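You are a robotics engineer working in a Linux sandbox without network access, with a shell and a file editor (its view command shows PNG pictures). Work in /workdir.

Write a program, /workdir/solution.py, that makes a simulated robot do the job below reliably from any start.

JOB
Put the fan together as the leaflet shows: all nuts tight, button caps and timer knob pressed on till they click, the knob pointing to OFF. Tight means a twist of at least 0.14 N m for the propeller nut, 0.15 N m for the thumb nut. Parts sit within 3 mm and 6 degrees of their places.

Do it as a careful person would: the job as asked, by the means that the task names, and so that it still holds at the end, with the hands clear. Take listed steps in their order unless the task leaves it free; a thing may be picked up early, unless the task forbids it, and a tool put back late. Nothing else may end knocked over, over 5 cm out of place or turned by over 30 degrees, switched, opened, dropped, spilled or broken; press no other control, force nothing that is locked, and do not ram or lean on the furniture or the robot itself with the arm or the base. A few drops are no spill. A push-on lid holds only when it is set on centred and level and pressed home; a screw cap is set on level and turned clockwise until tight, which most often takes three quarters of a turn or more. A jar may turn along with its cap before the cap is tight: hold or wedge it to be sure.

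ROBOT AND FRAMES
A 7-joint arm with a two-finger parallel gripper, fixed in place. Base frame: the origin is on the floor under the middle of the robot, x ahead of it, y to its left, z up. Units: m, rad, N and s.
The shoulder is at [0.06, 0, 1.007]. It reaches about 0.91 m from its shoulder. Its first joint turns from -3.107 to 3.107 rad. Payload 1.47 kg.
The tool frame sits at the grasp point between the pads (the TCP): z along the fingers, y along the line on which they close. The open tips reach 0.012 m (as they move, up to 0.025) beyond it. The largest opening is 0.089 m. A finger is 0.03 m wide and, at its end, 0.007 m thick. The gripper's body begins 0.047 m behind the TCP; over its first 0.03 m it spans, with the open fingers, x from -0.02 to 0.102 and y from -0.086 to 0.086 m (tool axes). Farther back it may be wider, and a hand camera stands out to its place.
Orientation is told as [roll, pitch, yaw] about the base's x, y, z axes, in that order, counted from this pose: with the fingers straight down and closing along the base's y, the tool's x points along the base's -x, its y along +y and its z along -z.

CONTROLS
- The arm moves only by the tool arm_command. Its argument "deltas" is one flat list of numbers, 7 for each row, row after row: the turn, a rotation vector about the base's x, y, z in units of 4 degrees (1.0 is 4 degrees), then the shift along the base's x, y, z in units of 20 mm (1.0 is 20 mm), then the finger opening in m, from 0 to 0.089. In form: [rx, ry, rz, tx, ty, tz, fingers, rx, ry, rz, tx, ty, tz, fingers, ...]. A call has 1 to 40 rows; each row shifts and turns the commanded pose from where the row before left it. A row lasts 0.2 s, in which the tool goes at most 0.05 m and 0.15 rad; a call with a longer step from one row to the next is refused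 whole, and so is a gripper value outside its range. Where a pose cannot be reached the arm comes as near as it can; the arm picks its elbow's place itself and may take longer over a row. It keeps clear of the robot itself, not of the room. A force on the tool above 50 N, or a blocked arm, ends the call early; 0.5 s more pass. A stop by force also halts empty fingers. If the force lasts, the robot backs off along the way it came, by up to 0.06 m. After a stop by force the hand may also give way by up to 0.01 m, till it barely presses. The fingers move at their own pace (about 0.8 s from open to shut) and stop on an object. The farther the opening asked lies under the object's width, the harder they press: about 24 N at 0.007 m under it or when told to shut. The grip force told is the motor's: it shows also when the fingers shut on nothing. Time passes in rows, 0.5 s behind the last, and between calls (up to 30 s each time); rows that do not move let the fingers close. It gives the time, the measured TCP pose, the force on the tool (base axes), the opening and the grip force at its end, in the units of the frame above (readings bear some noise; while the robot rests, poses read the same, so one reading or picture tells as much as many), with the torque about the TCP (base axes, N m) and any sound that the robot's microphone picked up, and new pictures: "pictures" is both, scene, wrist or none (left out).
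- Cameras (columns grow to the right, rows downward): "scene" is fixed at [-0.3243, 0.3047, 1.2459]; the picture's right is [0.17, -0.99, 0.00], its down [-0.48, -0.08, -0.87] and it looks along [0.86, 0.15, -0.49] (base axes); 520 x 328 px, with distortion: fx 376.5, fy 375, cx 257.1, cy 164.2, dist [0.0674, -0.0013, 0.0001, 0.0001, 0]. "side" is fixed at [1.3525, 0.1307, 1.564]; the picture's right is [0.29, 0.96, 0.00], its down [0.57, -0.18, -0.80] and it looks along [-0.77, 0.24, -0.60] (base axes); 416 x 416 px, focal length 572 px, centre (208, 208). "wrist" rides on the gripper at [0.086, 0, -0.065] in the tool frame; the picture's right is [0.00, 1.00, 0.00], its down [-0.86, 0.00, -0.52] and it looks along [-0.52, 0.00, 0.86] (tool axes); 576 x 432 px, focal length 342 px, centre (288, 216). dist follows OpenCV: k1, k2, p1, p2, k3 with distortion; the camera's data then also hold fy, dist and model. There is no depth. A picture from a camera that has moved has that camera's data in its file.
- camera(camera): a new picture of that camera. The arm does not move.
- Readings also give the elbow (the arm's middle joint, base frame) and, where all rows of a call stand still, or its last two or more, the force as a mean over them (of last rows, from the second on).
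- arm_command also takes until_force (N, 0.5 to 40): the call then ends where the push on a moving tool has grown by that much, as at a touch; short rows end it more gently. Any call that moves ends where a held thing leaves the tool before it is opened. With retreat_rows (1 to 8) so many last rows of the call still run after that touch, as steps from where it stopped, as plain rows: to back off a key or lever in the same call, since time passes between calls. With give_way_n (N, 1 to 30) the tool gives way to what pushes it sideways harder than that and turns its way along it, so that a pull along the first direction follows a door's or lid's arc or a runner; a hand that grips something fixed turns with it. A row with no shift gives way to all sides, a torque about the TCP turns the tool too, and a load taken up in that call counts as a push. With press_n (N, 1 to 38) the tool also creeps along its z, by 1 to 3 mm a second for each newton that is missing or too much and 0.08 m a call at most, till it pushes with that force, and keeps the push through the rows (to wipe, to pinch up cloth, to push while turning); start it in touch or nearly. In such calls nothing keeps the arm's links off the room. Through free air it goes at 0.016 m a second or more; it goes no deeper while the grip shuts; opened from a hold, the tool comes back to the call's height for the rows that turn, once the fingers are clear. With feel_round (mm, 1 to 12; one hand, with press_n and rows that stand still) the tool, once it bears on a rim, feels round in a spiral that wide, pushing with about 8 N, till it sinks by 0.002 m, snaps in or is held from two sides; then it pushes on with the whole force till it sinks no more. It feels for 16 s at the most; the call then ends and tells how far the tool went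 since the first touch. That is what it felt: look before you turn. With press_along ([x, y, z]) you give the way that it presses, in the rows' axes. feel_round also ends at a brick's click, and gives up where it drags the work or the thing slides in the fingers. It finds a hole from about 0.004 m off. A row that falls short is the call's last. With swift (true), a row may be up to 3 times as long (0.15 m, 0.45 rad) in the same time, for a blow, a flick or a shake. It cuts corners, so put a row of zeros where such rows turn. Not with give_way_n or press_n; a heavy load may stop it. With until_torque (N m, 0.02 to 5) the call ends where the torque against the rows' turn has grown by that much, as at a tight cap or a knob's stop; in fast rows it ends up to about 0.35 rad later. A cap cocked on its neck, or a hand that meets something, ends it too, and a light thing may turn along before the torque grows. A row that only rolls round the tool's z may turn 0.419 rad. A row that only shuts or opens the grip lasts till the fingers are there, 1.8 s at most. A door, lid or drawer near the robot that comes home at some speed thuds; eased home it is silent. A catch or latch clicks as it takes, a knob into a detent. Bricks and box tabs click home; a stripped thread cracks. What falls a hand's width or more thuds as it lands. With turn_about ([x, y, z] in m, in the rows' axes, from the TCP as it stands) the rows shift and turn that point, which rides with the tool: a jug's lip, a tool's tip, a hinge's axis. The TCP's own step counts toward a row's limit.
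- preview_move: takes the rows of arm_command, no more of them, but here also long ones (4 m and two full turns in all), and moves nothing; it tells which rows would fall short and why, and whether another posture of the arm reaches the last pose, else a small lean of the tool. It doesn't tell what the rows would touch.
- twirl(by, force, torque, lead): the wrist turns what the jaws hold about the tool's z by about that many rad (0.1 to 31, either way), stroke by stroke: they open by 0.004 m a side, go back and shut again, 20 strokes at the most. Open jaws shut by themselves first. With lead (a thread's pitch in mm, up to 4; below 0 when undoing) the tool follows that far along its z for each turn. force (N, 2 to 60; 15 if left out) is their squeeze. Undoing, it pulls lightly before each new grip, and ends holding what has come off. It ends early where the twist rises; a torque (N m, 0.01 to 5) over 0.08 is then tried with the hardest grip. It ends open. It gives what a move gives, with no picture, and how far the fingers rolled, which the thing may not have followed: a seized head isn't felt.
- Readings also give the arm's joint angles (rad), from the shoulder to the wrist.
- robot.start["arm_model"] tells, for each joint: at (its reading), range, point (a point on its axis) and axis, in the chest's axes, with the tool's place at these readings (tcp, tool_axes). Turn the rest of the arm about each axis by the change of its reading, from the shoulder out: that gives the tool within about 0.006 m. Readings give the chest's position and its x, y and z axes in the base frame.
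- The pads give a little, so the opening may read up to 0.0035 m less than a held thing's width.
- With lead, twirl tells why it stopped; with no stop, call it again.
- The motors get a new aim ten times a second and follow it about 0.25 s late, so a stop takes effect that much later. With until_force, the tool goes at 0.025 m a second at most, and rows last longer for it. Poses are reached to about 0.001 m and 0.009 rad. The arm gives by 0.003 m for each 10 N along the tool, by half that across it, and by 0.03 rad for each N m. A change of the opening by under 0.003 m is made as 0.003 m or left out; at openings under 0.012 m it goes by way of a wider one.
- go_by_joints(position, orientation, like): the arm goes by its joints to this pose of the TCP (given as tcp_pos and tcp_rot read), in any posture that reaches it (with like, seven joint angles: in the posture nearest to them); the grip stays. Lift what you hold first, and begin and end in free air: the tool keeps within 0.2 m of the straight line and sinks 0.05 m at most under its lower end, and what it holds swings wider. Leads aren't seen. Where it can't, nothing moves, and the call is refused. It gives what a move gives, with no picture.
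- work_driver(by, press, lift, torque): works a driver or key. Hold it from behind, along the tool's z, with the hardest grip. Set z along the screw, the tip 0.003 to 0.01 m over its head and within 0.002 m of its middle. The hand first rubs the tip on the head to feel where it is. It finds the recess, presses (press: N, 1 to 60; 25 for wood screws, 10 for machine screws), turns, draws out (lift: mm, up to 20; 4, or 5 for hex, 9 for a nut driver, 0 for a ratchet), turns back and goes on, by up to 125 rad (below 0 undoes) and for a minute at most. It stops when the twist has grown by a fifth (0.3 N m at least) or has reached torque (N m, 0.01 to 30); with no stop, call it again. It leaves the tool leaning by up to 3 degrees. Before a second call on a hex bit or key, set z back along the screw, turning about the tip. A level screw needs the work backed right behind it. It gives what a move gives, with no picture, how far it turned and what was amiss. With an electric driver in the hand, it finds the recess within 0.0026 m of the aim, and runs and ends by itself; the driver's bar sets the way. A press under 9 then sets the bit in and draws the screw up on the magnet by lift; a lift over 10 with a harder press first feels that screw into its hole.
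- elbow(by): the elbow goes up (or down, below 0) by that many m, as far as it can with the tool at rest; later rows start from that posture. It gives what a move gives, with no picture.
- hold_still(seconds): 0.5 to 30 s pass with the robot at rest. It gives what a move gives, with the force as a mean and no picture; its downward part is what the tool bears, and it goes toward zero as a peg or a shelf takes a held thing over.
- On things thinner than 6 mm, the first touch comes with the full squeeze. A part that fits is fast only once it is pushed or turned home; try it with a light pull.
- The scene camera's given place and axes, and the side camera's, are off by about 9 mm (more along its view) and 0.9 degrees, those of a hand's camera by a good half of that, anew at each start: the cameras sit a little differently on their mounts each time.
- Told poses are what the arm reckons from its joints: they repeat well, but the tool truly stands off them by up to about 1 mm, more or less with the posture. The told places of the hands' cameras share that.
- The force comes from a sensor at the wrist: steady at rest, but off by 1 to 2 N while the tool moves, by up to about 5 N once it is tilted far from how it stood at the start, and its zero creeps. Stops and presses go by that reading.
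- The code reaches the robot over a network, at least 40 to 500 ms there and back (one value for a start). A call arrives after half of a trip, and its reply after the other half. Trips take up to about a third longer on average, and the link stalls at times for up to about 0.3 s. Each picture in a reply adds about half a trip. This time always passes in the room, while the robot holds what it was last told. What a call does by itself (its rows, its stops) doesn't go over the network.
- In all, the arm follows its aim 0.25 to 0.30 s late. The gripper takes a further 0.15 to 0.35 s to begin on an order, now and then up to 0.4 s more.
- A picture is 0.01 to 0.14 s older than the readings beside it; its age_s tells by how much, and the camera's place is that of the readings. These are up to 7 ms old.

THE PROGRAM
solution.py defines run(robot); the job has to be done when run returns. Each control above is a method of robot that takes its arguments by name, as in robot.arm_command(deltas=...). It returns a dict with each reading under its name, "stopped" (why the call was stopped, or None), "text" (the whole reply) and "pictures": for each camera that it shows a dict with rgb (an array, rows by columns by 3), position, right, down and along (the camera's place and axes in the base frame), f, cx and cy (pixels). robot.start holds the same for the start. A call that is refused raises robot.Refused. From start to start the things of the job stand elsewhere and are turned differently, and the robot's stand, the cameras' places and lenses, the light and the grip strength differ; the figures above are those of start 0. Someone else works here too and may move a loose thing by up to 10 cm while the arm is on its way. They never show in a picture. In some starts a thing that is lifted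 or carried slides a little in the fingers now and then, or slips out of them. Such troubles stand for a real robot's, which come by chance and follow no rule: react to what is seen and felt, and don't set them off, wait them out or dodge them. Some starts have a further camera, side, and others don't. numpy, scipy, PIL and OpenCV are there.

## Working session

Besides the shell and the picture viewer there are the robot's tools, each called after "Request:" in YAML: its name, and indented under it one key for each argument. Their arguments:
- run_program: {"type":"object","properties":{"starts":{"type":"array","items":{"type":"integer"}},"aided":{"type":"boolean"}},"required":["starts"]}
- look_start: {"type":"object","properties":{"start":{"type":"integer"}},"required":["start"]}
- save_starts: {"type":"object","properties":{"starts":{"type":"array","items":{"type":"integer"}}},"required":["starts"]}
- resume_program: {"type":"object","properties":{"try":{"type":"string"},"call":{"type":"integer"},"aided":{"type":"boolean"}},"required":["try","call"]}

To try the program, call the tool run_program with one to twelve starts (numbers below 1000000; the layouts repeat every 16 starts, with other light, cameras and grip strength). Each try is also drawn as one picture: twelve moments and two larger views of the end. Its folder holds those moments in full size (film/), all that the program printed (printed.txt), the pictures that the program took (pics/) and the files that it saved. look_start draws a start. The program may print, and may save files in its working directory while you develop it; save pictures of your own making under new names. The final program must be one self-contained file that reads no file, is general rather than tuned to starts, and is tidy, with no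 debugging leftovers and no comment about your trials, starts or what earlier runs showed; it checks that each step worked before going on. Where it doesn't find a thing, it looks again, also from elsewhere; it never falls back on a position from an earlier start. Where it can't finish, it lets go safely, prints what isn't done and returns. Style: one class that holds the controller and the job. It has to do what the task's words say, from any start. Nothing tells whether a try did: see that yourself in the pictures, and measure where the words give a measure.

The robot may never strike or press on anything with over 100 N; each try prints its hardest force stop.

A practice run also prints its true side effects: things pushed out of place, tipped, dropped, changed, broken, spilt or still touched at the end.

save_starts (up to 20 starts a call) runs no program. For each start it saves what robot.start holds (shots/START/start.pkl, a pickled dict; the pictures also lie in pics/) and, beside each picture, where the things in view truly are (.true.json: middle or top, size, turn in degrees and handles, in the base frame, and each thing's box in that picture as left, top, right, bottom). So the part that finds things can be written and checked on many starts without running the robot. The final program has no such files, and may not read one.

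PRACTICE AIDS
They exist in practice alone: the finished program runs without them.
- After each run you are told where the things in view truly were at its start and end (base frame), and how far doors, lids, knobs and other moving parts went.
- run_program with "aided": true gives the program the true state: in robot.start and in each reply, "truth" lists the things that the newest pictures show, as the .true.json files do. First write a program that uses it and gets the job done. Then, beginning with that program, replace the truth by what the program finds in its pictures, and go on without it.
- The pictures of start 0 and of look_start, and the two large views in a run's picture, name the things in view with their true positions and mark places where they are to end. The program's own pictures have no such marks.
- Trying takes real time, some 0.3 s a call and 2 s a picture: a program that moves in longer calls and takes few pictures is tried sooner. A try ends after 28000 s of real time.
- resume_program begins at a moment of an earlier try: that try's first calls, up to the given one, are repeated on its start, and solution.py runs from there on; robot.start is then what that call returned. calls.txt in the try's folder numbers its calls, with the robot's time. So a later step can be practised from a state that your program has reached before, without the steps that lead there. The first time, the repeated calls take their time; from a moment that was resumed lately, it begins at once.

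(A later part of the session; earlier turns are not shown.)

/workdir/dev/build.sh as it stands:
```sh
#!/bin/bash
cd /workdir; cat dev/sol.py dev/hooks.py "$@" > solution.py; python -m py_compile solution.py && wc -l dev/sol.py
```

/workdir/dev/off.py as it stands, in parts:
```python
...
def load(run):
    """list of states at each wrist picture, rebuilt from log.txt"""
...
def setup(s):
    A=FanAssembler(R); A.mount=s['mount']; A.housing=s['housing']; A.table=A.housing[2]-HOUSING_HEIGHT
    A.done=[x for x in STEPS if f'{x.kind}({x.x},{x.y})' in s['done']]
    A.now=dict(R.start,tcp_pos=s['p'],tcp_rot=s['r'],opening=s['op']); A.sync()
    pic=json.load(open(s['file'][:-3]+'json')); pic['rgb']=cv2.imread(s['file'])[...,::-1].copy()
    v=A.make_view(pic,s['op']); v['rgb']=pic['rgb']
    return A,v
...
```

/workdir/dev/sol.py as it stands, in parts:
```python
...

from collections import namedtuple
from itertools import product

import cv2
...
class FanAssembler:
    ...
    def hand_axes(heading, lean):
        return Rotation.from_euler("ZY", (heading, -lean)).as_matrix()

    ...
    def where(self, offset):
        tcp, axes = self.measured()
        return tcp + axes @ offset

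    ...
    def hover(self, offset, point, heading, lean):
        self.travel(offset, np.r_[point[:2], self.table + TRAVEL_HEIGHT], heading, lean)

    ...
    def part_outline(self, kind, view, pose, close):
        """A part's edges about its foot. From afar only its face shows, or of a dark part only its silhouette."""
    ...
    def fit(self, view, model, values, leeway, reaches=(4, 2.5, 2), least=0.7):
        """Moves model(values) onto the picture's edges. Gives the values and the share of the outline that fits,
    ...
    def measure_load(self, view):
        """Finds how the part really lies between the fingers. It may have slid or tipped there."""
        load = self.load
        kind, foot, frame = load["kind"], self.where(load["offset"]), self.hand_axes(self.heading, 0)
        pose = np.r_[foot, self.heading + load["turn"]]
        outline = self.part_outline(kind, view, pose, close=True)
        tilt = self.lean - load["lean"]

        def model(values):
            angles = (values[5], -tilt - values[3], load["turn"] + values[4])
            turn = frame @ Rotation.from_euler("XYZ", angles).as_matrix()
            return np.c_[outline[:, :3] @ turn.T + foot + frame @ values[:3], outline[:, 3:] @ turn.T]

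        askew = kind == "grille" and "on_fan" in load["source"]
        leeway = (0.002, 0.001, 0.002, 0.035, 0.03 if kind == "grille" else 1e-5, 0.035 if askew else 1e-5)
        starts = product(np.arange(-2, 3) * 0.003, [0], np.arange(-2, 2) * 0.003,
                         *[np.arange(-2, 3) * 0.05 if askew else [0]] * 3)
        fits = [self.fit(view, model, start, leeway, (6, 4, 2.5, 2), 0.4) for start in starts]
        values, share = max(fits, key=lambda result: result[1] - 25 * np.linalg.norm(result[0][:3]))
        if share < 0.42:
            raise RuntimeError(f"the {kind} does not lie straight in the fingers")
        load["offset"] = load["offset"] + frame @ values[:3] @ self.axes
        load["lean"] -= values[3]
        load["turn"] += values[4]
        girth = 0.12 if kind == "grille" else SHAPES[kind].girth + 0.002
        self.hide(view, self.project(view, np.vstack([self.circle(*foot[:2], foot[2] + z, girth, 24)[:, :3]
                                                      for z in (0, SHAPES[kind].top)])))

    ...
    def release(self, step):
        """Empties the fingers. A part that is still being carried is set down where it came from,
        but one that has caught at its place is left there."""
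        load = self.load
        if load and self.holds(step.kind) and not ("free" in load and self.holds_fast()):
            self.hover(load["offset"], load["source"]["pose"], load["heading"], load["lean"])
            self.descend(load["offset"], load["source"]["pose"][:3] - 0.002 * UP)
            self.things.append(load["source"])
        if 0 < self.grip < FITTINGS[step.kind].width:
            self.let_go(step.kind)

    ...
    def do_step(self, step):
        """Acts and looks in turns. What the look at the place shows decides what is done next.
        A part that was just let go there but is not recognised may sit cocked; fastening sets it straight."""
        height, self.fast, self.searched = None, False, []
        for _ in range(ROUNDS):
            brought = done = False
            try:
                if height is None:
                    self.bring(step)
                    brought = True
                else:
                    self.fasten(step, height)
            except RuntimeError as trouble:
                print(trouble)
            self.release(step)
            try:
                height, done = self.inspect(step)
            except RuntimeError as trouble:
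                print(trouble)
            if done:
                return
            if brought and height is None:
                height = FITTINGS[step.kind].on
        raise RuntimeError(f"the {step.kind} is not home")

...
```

View /workdir/runs/068_start255/film.png

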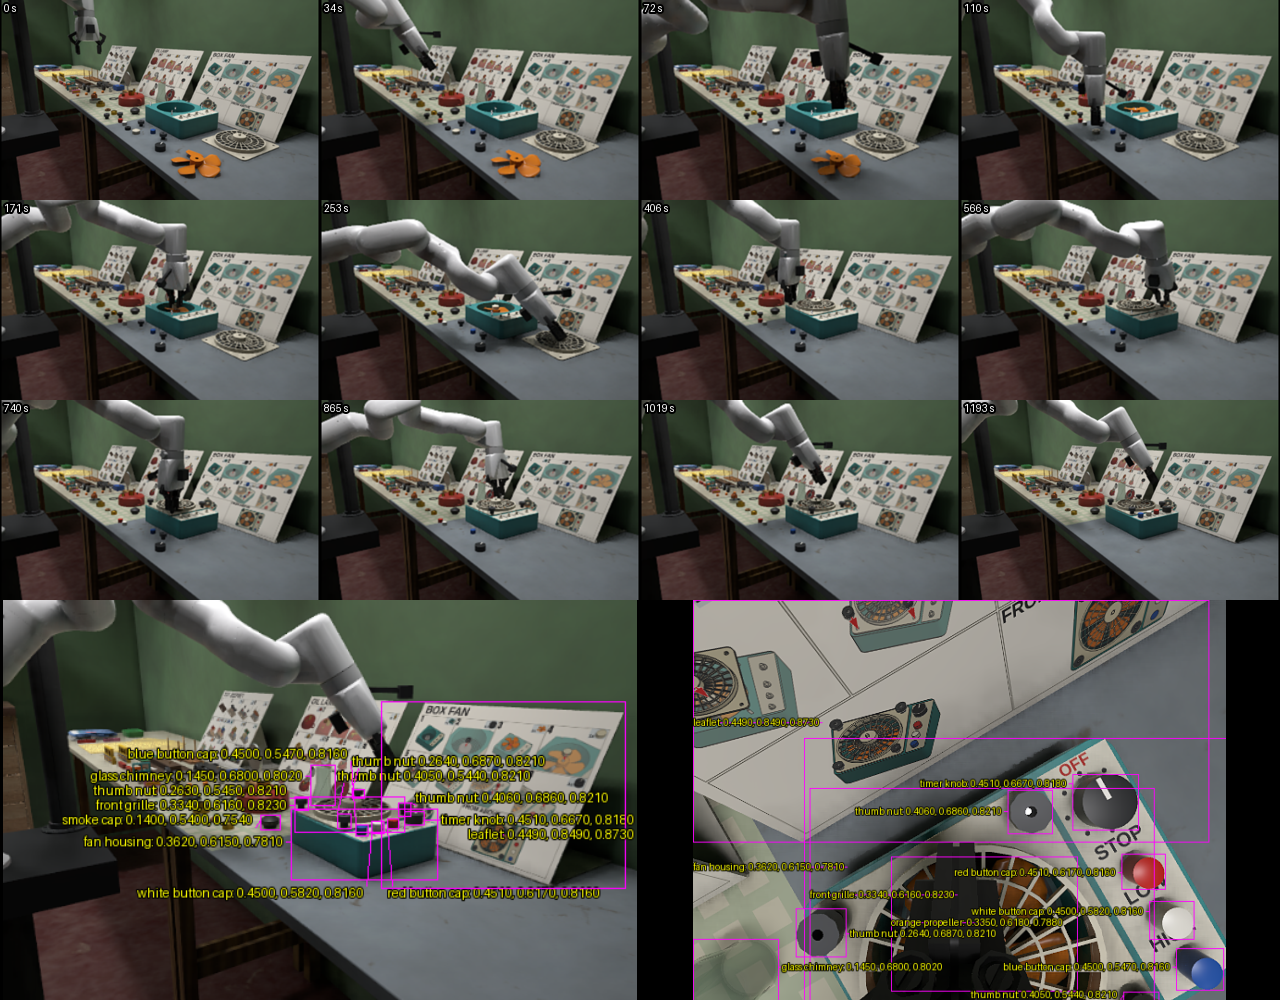

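```bash
cd /workdir; ls runs/068_start255/film | tr '\n' ' '; ls runs/068_start255/pics | grep png | sed -n 24,34p | tr '\n' ' '; python - <<'EOF'
import cv2,glob,numpy as np
F=sorted(glob.glob('runs/068_start255/film/*'))
P=sorted(glob.glob('runs/068_start255/pics/*wrist.png'))
a,b=cv2.imread(F[0]),cv2.imread(F[11]); print(F[0],F[11],a.shape)
d=cv2.absdiff(a,b)*3
ims=[cv2.resize(i,(576,360)) for i in (a,b,d)]
w=[cv2.imread(p) for p in P if int(p.split('/')[-1][:3]) in (110,115,134)]
print(len(w))
cv2.imwrite('tmp/a.png',np.vstack([np.hstack(ims),np.hstack((w+w+w)[:3])]))
EOF
```

```text
00_0s.png 01_34s.png 02_72s.png 03_110s.png 04_171s.png 05_253s.png 06_406s.png 07_566s.png 08_740s.png 09_865s.png 10_1019s.png 11_1193s.png 078_wrist.png 081_wrist.png 087_wrist.png 101_wrist.png 132_wrist.png 135_wrist.png 138_wrist.png 143_wrist.png 150_wrist.png 152_wrist.png 154_wrist.png runs/068_start255/film/00_0s.png runs/068_start255/film/11_1193s.png (400, 640, 3)
0Traceback (most recent call last):
  File "<stdin>", line 9, in <module>
    return _nx.concatenate(arrs, 1, dtype=dtype, casting=casting)
           ~~~~~~~~~~~~~~~^^^^^^^^^^^^^^^^^^^^^^^^^^^^^^^^^^^^^^^
ValueError: need at least one array to concatenate
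```

View /workdir/tmp/a.png

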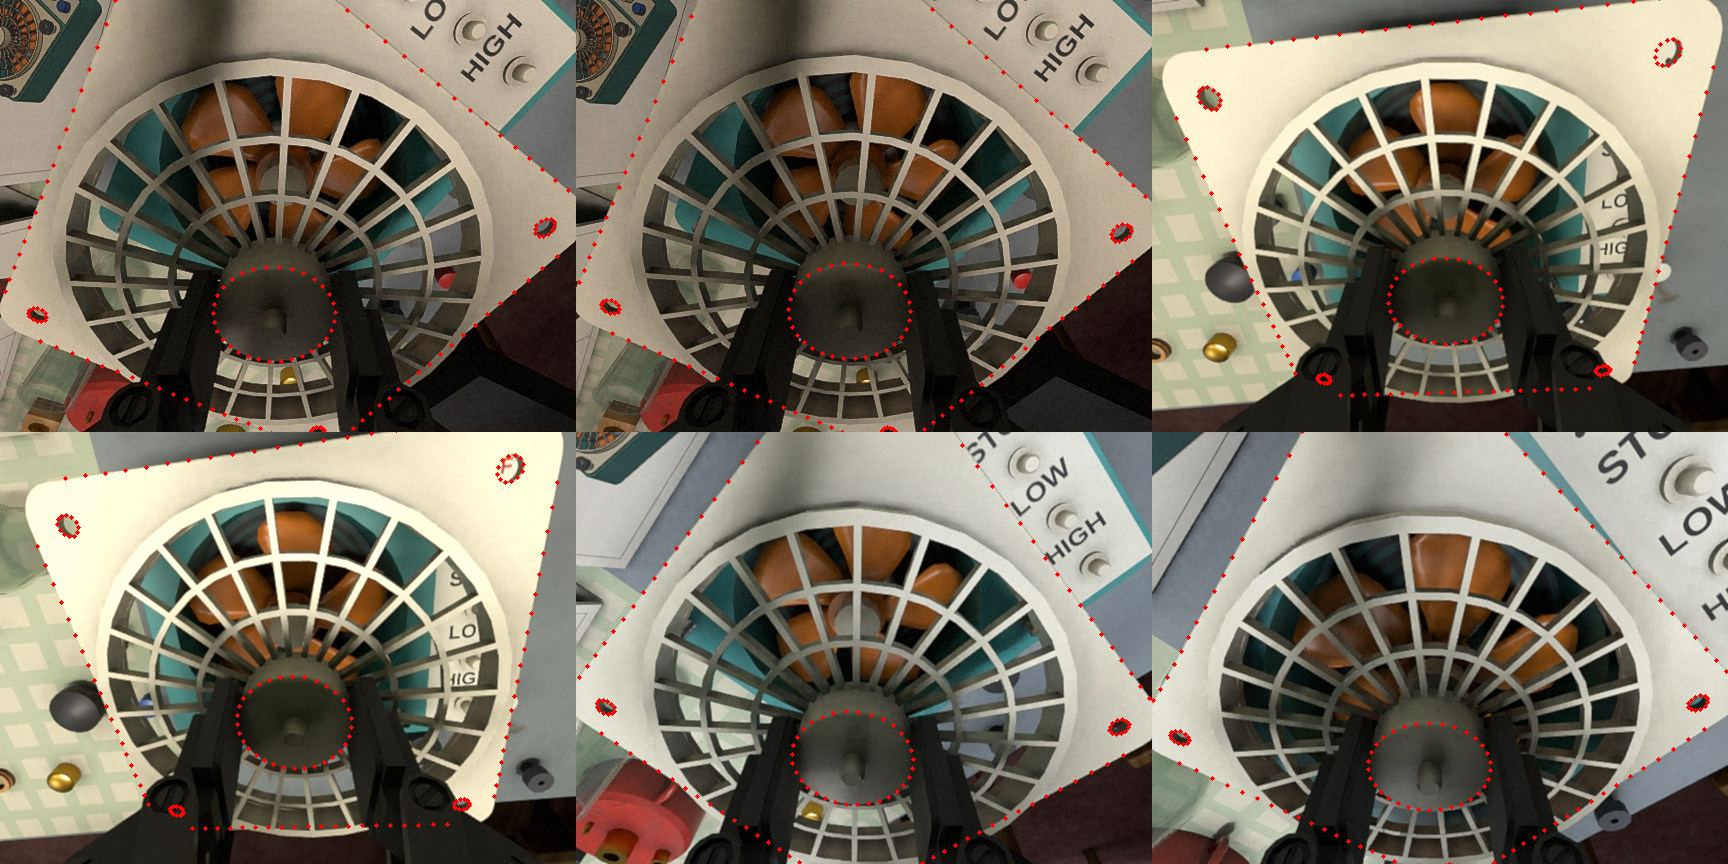

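```bash
cd /workdir; python - <<'EOF'
import cv2,glob,numpy as np
R='runs/068_start255'
F=sorted(glob.glob(R+'/film/*'))
P=[p for p in sorted(glob.glob(R+'/pics/*.png')) if '/000_' not in p]
C=[int(l.split()[0]) for l in open(R+'/calls.txt') if 'camera' in l]
M=dict(zip(C,P)); print(len(C),len(P))
a,b=cv2.imread(F[0]),cv2.imread(F[11])
ims=[cv2.resize(i,(576,360)) for i in (a,b,cv2.absdiff(a,b)*3)]
w=[cv2.imread(M[c]) for c in (110,115,134)]
cv2.imwrite('tmp/a.png',np.vstack([np.hstack(ims),np.hstack(w)]))
EOF
```

```text
77 77
```

View /workdir/tmp/a.png

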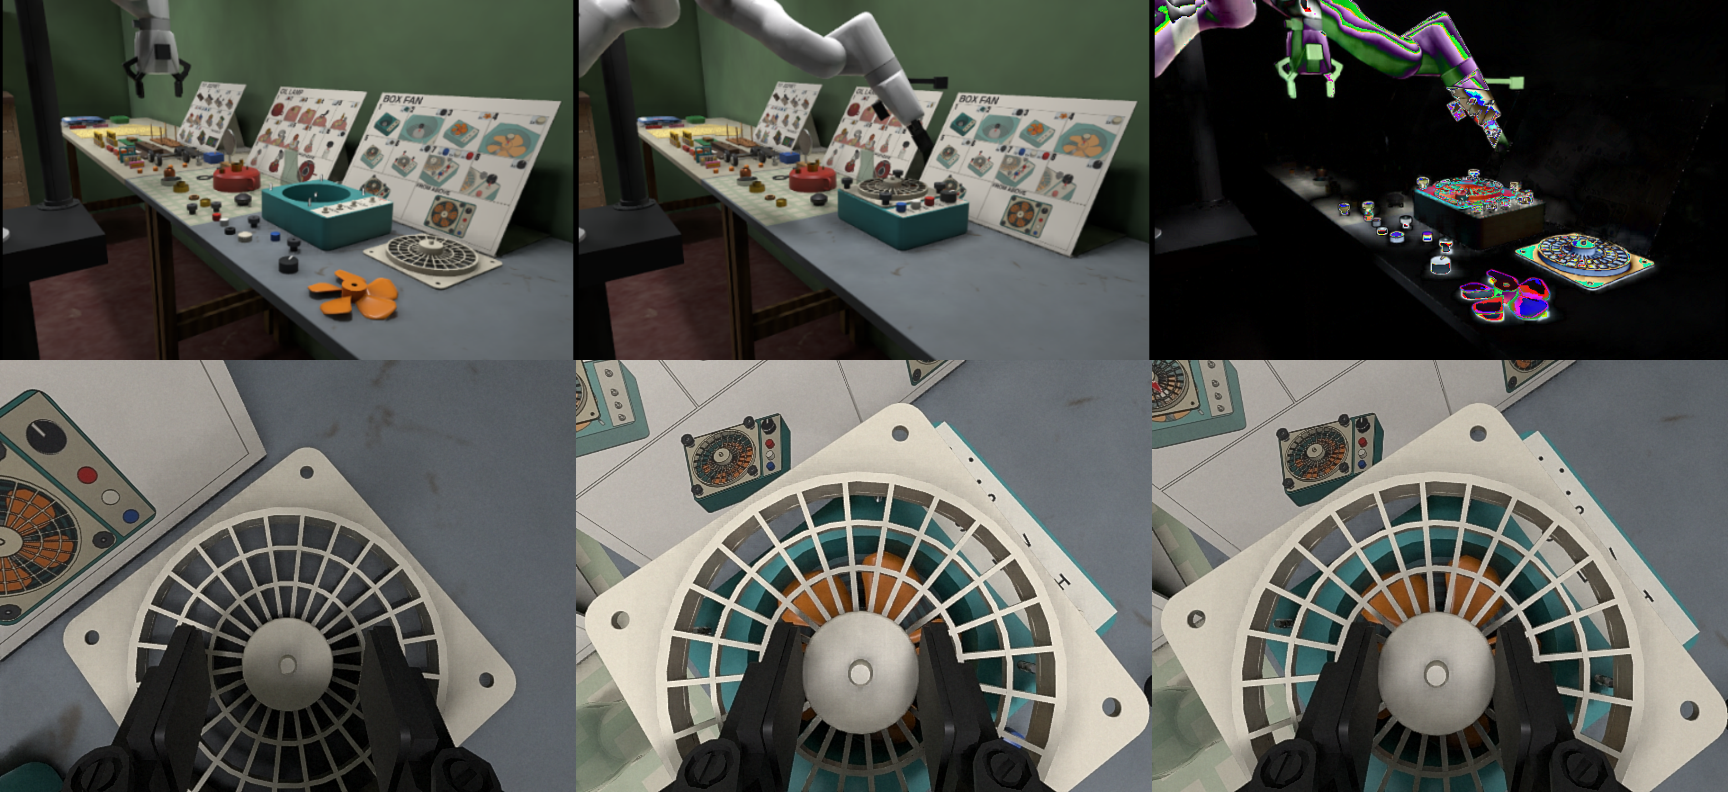

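```bash
cd /workdir; cat > dev/t23.py <<'EOF'
from off import *
import itertools
def trial(self,view,ld,roll,A=(0,),B=(0,)):
    foot, frame = self.where(ld["offset"]), self.hand_axes(self.heading, 0)
    pose = np.r_[foot, self.heading + ld["turn"]]
    outline = self.part_outline('grille', view, pose, close=True)
    tilt = self.lean - ld["lean"]
    def model(values):
        turn = frame @ Rotation.from_euler("XYZ",(values[5], -tilt - values[3], ld["turn"] + values[4])).as_matrix()
        return np.c_[outline[:, :3] @ turn.T + foot + frame @ values[:3], outline[:, 3:] @ turn.T]
    leeway = (0.002, 0.001, 0.002, 0.035, 0.03, roll)
    fits = [self.fit(view, model, (x, 0, z, a, b, 0), leeway, (6, 4, 2.5, 2), 0.4) for x in np.arange(-2, 3) * 0.003 for z in np.arange(-2, 2) * 0.003 for a in A for b in B]
    v,s=max(fits,key=lambda result: result[1] - 25 * np.linalg.norm(result[0][:3]))
    return round(float(s),2),(v*1000).round().astype(int).tolist(),sum(f[1]>0.42 for f in fits)
if __name__=='__main__':
  for run in sorted(glob.glob('runs/055*')+glob.glob('runs/062*')+glob.glob('runs/067*')+glob.glob('runs/053*')):
    S=load(run)
    for k in [k for k in sorted(S) if 'measure_load' in S[k]['next'] and S[k]['load']['kind']=='grille'][:1]:
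        self,view=setup(S[k]); ld=S[k]['load']; ld['offset']=np.array(ld['offset'])
        print(run[5:],round(ld['lean'],2),*trial(self,view,ld,1e-5),'|',*trial(self,view,ld,0.02,(-0.04,0,0.04),(-0.04,0,0.04)),flush=True)
EOF
python dev/t23.py
```

```text
053_start209 0.6 0.92 [1, -1, 0, 0, -1, 0] 11 | 0.93 [1, -1, 0, 1, -1, -2] 59
053_start210 0.2 0.9 [0, 0, 0, -8, -2, 0] 7 | 0.92 [0, 0, 0, -8, -2, 1] 58
053_start212 0.44 0.77 [0, -1, -4, 3, 0, 0] 8 | 0.78 [0, -1, -4, 0, 0, -4] 52
053_start213 0.44 0.78 [0, -1, -1, -3, 4, 0] 6 | 0.86 [0, -1, -1, -1, 4, 4] 35
053_start214 0.2 0.81 [1, 0, 0, -2, 2, 0] 8 | 0.81 [1, 0, 0, -3, 2, 1] 56
053_start215 0.44 0.87 [1, -1, -1, -3, 0, 0] 10 | 0.88 [1, 0, -1, -4, 0, 0] 61
053_start216 0.68 0.83 [0, 0, -1, 5, 0, 0] 11 | 0.88 [0, 0, -1, 4, 1, -3] 65
053_start217 0.1 0.81 [0, 0, 0, 0, -1, 0] 7 | 0.85 [0, 0, 0, -3, 0, 0] 50
053_start218 0.36 0.85 [1, 0, 0, -8, -4, 0] 10 | 0.89 [1, 0, 0, -7, -4, 3] 63
053_start219 0.6 0.9 [0, 1, -1, -9, -1, 0] 9 | 0.93 [0, 1, -1, -8, -1, 2] 64
053_start220 0.44 0.87 [0, -1, -1, -8, -5, 0] 10 | 0.91 [0, -1, -1, -9, -5, -2] 62
053_start221 0.28 0.86 [0, -1, -1, -9, 1, 0] 10 | 0.87 [0, -1, -1, -9, 1, -1] 53
055_start222 0.2 0.93 [0, 1, 0, -16, 5, 0] 10 | 0.93 [0, 1, 0, -16, 5, 0] 55
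055_start223 0.68 0.92 [1, -1, -1, 2, 5, 0] 8 | 0.93 [1, -1, -1, 1, 5, -1] 63
055_start224 0.36 0.87 [0, 0, -1, -5, -8, 0] 12 | 0.9 [0, 0, -1, -5, -7, -1] 62
055_start225 0.6 0.85 [0, 0, -1, -2, -8, 0] 13 | 0.9 [0, 0, -1, -4, -9, -5] 59
055_start226 0.2 0.83 [0, 0, -1, -13, -3, 0] 7 | 0.87 [0, 0, -1, -12, -4, 2] 49
055_start227 0.36 0.83 [1, -1, -1, -7, -5, 0] 10 | 0.84 [1, -1, -1, -9, -5, -1] 51
055_start228 0.44 0.87 [0, 0, 0, -2, -5, 0] 10 | 0.86 [0, 0, -1, -3, -5, 1] 57
055_start229 0.44 0.87 [1, 0, -1, 1, -3, 0] 12 | 0.91 [1, 0, -1, -2, -2, -3] 67
055_start230 0.28 0.84 [0, 0, -1, 3, 0, 0] 8 | 0.87 [0, 0, -1, 2, 0, 1] 57
055_start231 0.44 0.81 [0, -1, 0, -1, 2, 0] 12 | 0.89 [0, -1, 0, -2, 2, -4] 64
055_start232 0.68 0.92 [0, 1, 0, 5, 1, 0] 10 | 0.94 [0, 1, 0, 4, 2, 5] 70
055_start233 0.1 0.81 [0, 1, -1, -5, -6, 0] 6 | 0.84 [0, 1, -1, -6, -7, 3] 42
062_start243 0.36 0.87 [0, 0, 0, -1, -2, 0] 10 | 0.9 [0, 0, 0, 0, -3, 3] 59
062_start303 0.68 0.81 [0, 0, -1, 0, -2, 0] 9 | 0.87 [0, 0, -1, -1, -2, -3] 56
062_start311 0.44 0.92 [0, 0, -1, 0, 1, 0] 12 | 0.94 [0, 1, -1, 0, 1, -2] 75
062_start322 0.28 0.85 [0, -1, 0, -6, 1, 0] 7 | 0.89 [0, -1, 0, -6, 1, -2] 44
062_start335 0.68 0.79 [0, -1, 0, 8, 2, 0] 8 | 0.89 [0, -2, 0, 7, 2, 5] 46
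062_start338 0.28 0.82 [1, 0, -1, -5, 4, 0] 9 | 0.93 [1, 0, 0, -6, 3, 6] 64
062_start372 0.44 0.86 [0, -1, -1, 1, -4, 0] 9 | 0.89 [0, -1, -1, 1, -4, -2] 60
062_start378 0.36 0.85 [1, -1, -1, -6, 2, 0] 7 | 0.89 [1, -1, -1, -8, 3, -2] 38
062_start383 0.68 0.9 [1, 1, -1, 2, 1, 0] 10 | 0.92 [1, 1, -1, 3, 1, 1] 58
062_start385 0.6 0.86 [0, -1, -1, -2, -4, 0] 10 | 0.89 [0, -1, -1, -2, -4, -3] 43
062_start394 0.36 0.86 [0, 0, 0, -4, 4, 0] 11 | 0.88 [0, 0, 0, -2, 4, 2] 61
067_start201 0.1 0.82 [0, -1, 0, -6, 4, 0] 5 | 0.83 [0, -1, 0, -7, 5, -1] 51
067_start206 0.2 0.95 [0, -1, 0, -12, 4, 0] 10 | 0.96 [0, -1, 0, -13, 5, -1] 60
067_start210 0.2 0.9 [0, 0, 0, -7, 0, 0] 9 | 0.9 [0, 0, 0, -7, 0, 0] 58
067_start243 0.36 0.86 [0, 0, 0, 2, 3, 0] 10 | 0.9 [0, -1, 0, 3, 2, 5] 60
067_start322 0.28 0.86 [0, 0, -1, -6, 6, 0] 10 | 0.89 [0, 0, -1, -6, 5, -2] 55
067_start357 0.44 0.82 [0, -1, 0, 0, -4, 0] 10 | 0.86 [0, -1, 0, 2, -5, 3] 53
```

```bash
cd /workdir; python - <<'EOF'
s=open('dev/sol.py').read()
def rep(a,b):
    global s
    assert s.count(a)==1,(s.count(a),a)
    s=s.replace(a,b)
rep('''        askew = kind == "grille" and "on_fan" in load["source"]
        leeway = (0.002, 0.001, 0.002, 0.035, 0.03 if kind == "grille" else 1e-5, 0.035 if askew else 1e-5)
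        starts = product(np.arange(-2, 3) * 0.003, [0], np.arange(-2, 2) * 0.003,
                         *[np.arange(-2, 3) * 0.05 if askew else [0]] * 3)
''','''        angles, play = [0], 1e-5
        if kind == "grille":
            angles, play = 0.05 * (np.arange(-2, 3) if "on_fan" in load["source"] else np.arange(-1, 2)), 0.03
        leeway = (0.002, 0.001, 0.002, 0.035, play, play)
        starts = product(np.arange(-2, 3) * 0.003, [0], np.arange(-2, 2) * 0.003, angles, angles, angles)
''')
rep('''            angles = (values[5], -tilt - values[3], load["turn"] + values[4])
            turn = frame @ Rotation.from_euler("XYZ", angles).as_matrix()
''','''            own = Rotation.from_euler("XYZ", (values[5], -tilt - values[3], load["turn"] + values[4]))
            turn = frame @ own.as_matrix()
''')
rep('''            self.hover(load["offset"], load["source"]["pose"], load["heading"], load["lean"])
''','''            with suppress(RuntimeError):
                self.hover(load["offset"], load["source"]["pose"], load["heading"], load["lean"])
''')
rep('from collections import namedtuple\n','from collections import namedtuple\nfrom contextlib import suppress\n')
rep('''        except RuntimeError as trouble:
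            print("Not done:"''','''        except (RuntimeError, self.robot.Refused) as trouble:
            print("Not done:"''')
open('dev/sol.py','w').write(s)
EOF
awk 'length>120' dev/sol.py; diff dev/sol_066.py dev/sol.py; cat > dev/t24.py <<'EOF'
from off import *
import time
for run in sorted(glob.glob('runs/055*')+glob.glob('runs/062*')+glob.glob('runs/067*')):
    S=load(run)
    for k in [k for k in sorted(S) if 'measure_load' in S[k]['next'] and S[k]['load']['kind']=='grille'][:1]:
        out=[]
        for wrong in (0,0.07):
            self,view=setup(S[k]); ld=dict(S[k]['load'],source={}); ld['offset']=np.array(ld['offset']); ld['turn']+=wrong; self.load=ld
            t=time.time(); self.measure_load(view); ref=eval(S[k]['next'][S[k]['next'].index('{'):S[k]['next'].index('}')+1])
            out.append((((ld['offset']-ref['offset'])*1000).round(1).tolist(),round((ld['turn']-ref['turn'])*1000),round((ld['lean']-ref['lean'])*1000),round(time.time()-t,1)))
        print(run[5:],*out,flush=True)
EOF
python dev/t24.py
```

```text
9a10
> from contextlib import suppress
1010,1011c1011,1012
<             angles = (values[5], -tilt - values[3], load["turn"] + values[4])
<             turn = frame @ Rotation.from_euler("XYZ", angles).as_matrix()
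---
>             own = Rotation.from_euler("XYZ", (values[5], -tilt - values[3], load["turn"] + values[4]))
>             turn = frame @ own.as_matrix()
1014,1017c1015,1019
<         askew = kind == "grille" and "on_fan" in load["source"]
<         leeway = (0.002, 0.001, 0.002, 0.035, 0.03 if kind == "grille" else 1e-5, 0.035 if askew else 1e-5)
<         starts = product(np.arange(-2, 3) * 0.003, [0], np.arange(-2, 2) * 0.003,
<                          *[np.arange(-2, 3) * 0.05 if askew else [0]] * 3)
---
>         angles, play = [0], 1e-5
>         if kind == "grille":
>             angles, play = 0.05 * (np.arange(-2, 3) if "on_fan" in load["source"] else np.arange(-1, 2)), 0.03
>         leeway = (0.002, 0.001, 0.002, 0.035, play, play)
>         starts = product(np.arange(-2, 3) * 0.003, [0], np.arange(-2, 2) * 0.003, angles, angles, angles)
1085c1087,1088
<             self.hover(load["offset"], load["source"]["pose"], load["heading"], load["lean"])
---
>             with suppress(RuntimeError):
>                 self.hover(load["offset"], load["source"]["pose"], load["heading"], load["lean"])
1296c1299
<         except RuntimeError as trouble:
---
>         except (RuntimeError, self.robot.Refused) as trouble:
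055_start222 ([0.0, -0.0, -0.0], 0, 0, 4.5) ([0.0, -0.0, -0.0], 0, 0, 4.4)
055_start223 ([-0.0, -0.0, 0.1], 0, 1, 4.5) ([-0.0, 0.0, 0.1], 0, 1, 4.6)
055_start224 ([0.0, 0.0, 0.1], -1, -1, 4.7) ([-0.0, 0.1, 0.1], 0, 1, 4.7)
055_start225 ([0.1, 0.2, 0.0], 0, 0, 4.7) ([0.1, 0.1, 0.0], 0, 0, 4.5)
055_start226 ([0.0, -0.0, -0.1], -1, 1, 4.6) ([-0.0, -0.0, -0.0], 0, -2, 4.7)
055_start227 ([-0.0, 0.2, 0.0], 1, 3, 4.6) ([-0.0, 0.1, 0.1], 0, 1, 4.8)
055_start228 ([-0.0, -0.1, 0.0], -1, 0, 4.4) ([-0.1, 0.0, -0.0], 0, 1, 4.5)
055_start229 ([-0.0, 0.1, -0.0], 1, 1, 4.7) ([-0.0, 0.1, -0.0], 1, 1, 4.6)
055_start230 ([-0.0, -0.1, -0.0], 0, 0, 5.0) ([-0.0, -0.1, -0.0], 0, 0, 4.8)
055_start231 ([0.1, 0.2, 0.0], 0, 1, 4.6) ([0.1, 0.2, 0.0], 0, 2, 4.6)
055_start232 ([0.0, -0.2, 0.0], 0, 1, 4.6) ([-0.0, -0.2, 0.0], 0, 1, 4.4)
055_start233 ([0.1, -0.3, 0.1], -2, -2, 4.6) ([0.1, -0.2, 0.0], -1, 2, 4.4)
062_start243 ([-0.0, -0.1, 0.1], 0, -1, 4.4) ([-0.0, -0.1, 0.1], 0, 0, 4.5)
062_start303 ([0.0, 0.1, 0.0], 0, 1, 4.4) ([0.0, 0.1, -0.0], 0, 0, 4.4)
062_start311 ([-0.1, 0.0, 0.0], 0, 0, 4.4) ([-0.0, 0.1, 0.1], 0, 1, 4.4)
062_start322 ([0.0, 0.1, 0.1], 0, 0, 4.4) ([0.0, 0.1, 0.1], 0, 1, 4.4)
062_start335 ([-0.0, -0.1, -0.1], 0, 1, 4.4) ([-0.0, -0.1, -0.0], 0, 1, 4.3)
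062_start338 ([0.0, -0.2, -0.0], -1, -1, 4.2) ([0.0, -0.2, -0.0], -1, 1, 4.4)
062_start372 ([-0.0, -0.0, -0.0], 0, -1, 4.3) ([-0.0, 0.0, -0.0], 0, 0, 4.6)
062_start378 ([0.0, 0.1, -0.1], 1, 2, 4.7) ([0.0, 0.1, -0.1], 1, 2, 4.7)
062_start383 ([-0.0, 0.0, -0.0], 0, 0, 4.6) ([0.0, 0.0, -0.0], 0, 1, 4.5)
062_start385 ([0.0, 0.2, 0.1], 0, -1, 4.5) ([-0.0, 0.2, 0.0], 0, 0, 4.5)
062_start394 ([0.1, -0.1, 0.1], 0, 0, 4.4) ([0.1, -0.0, 0.1], 0, 0, 4.4)
067_start201 ([-0.1, 0.0, -0.1], 1, 1, 4.4) ([-0.1, 0.1, -0.1], 1, 3, 4.5)
067_start206 ([-0.0, 0.1, 0.1], 0, 1, 4.4) ([-0.0, 0.1, 0.1], 0, 0, 4.2)
067_start210 ([0.1, 0.1, 0.0], 0, 0, 4.3) ([0.1, 0.1, 0.0], 0, 0, 4.4)
067_start243 ([0.1, -0.1, 0.1], -1, 0, 4.5) ([0.1, -0.1, 0.1], -1, 0, 4.5)
067_start322 ([0.0, 0.1, 0.1], 0, 1, 4.4) ([0.0, 0.1, 0.1], 0, 1, 4.3)
067_start357 ([-0.1, -0.2, 0.0], -1, -2, 4.3) ([-0.1, -0.2, -0.0], -1, -2, 4.3)
```

```bash
cd /workdir && diff dev/sol_066.py dev/sol.py; cmp solution.py dev/sol_066.py; wc -l dev/sol.py; python -c "import ast;ast.parse(open('dev/sol.py').read())"
```

```text
9a10
> from contextlib import suppress
1010,1011c1011,1012
<             angles = (values[5], -tilt - values[3], load["turn"] + values[4])
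<             turn = frame @ Rotation.from_euler("XYZ", angles).as_matrix()
---
>             own = Rotation.from_euler("XYZ", (values[5], -tilt - values[3], load["turn"] + values[4]))
>             turn = frame @ own.as_matrix()
1014,1017c1015,1019
<         askew = kind == "grille" and "on_fan" in load["source"]
<         leeway = (0.002, 0.001, 0.002, 0.035, 0.03 if kind == "grille" else 1e-5, 0.035 if askew else 1e-5)
<         starts = product(np.arange(-2, 3) * 0.003, [0], np.arange(-2, 2) * 0.003,
<                          *[np.arange(-2, 3) * 0.05 if askew else [0]] * 3)
---
>         angles, play = [0], 1e-5
>         if kind == "grille":
>             angles, play = 0.05 * (np.arange(-2, 3) if "on_fan" in load["source"] else np.arange(-1, 2)), 0.03
>         leeway = (0.002, 0.001, 0.002, 0.035, play, play)
>         starts = product(np.arange(-2, 3) * 0.003, [0], np.arange(-2, 2) * 0.003, angles, angles, angles)
1085c1087,1088
<             self.hover(load["offset"], load["source"]["pose"], load["heading"], load["lean"])
---
>             with suppress(RuntimeError):
>                 self.hover(load["offset"], load["source"]["pose"], load["heading"], load["lean"])
1296c1299
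<         except RuntimeError as trouble:
---
>         except (RuntimeError, self.robot.Refused) as trouble:
1305 dev/sol.py
```

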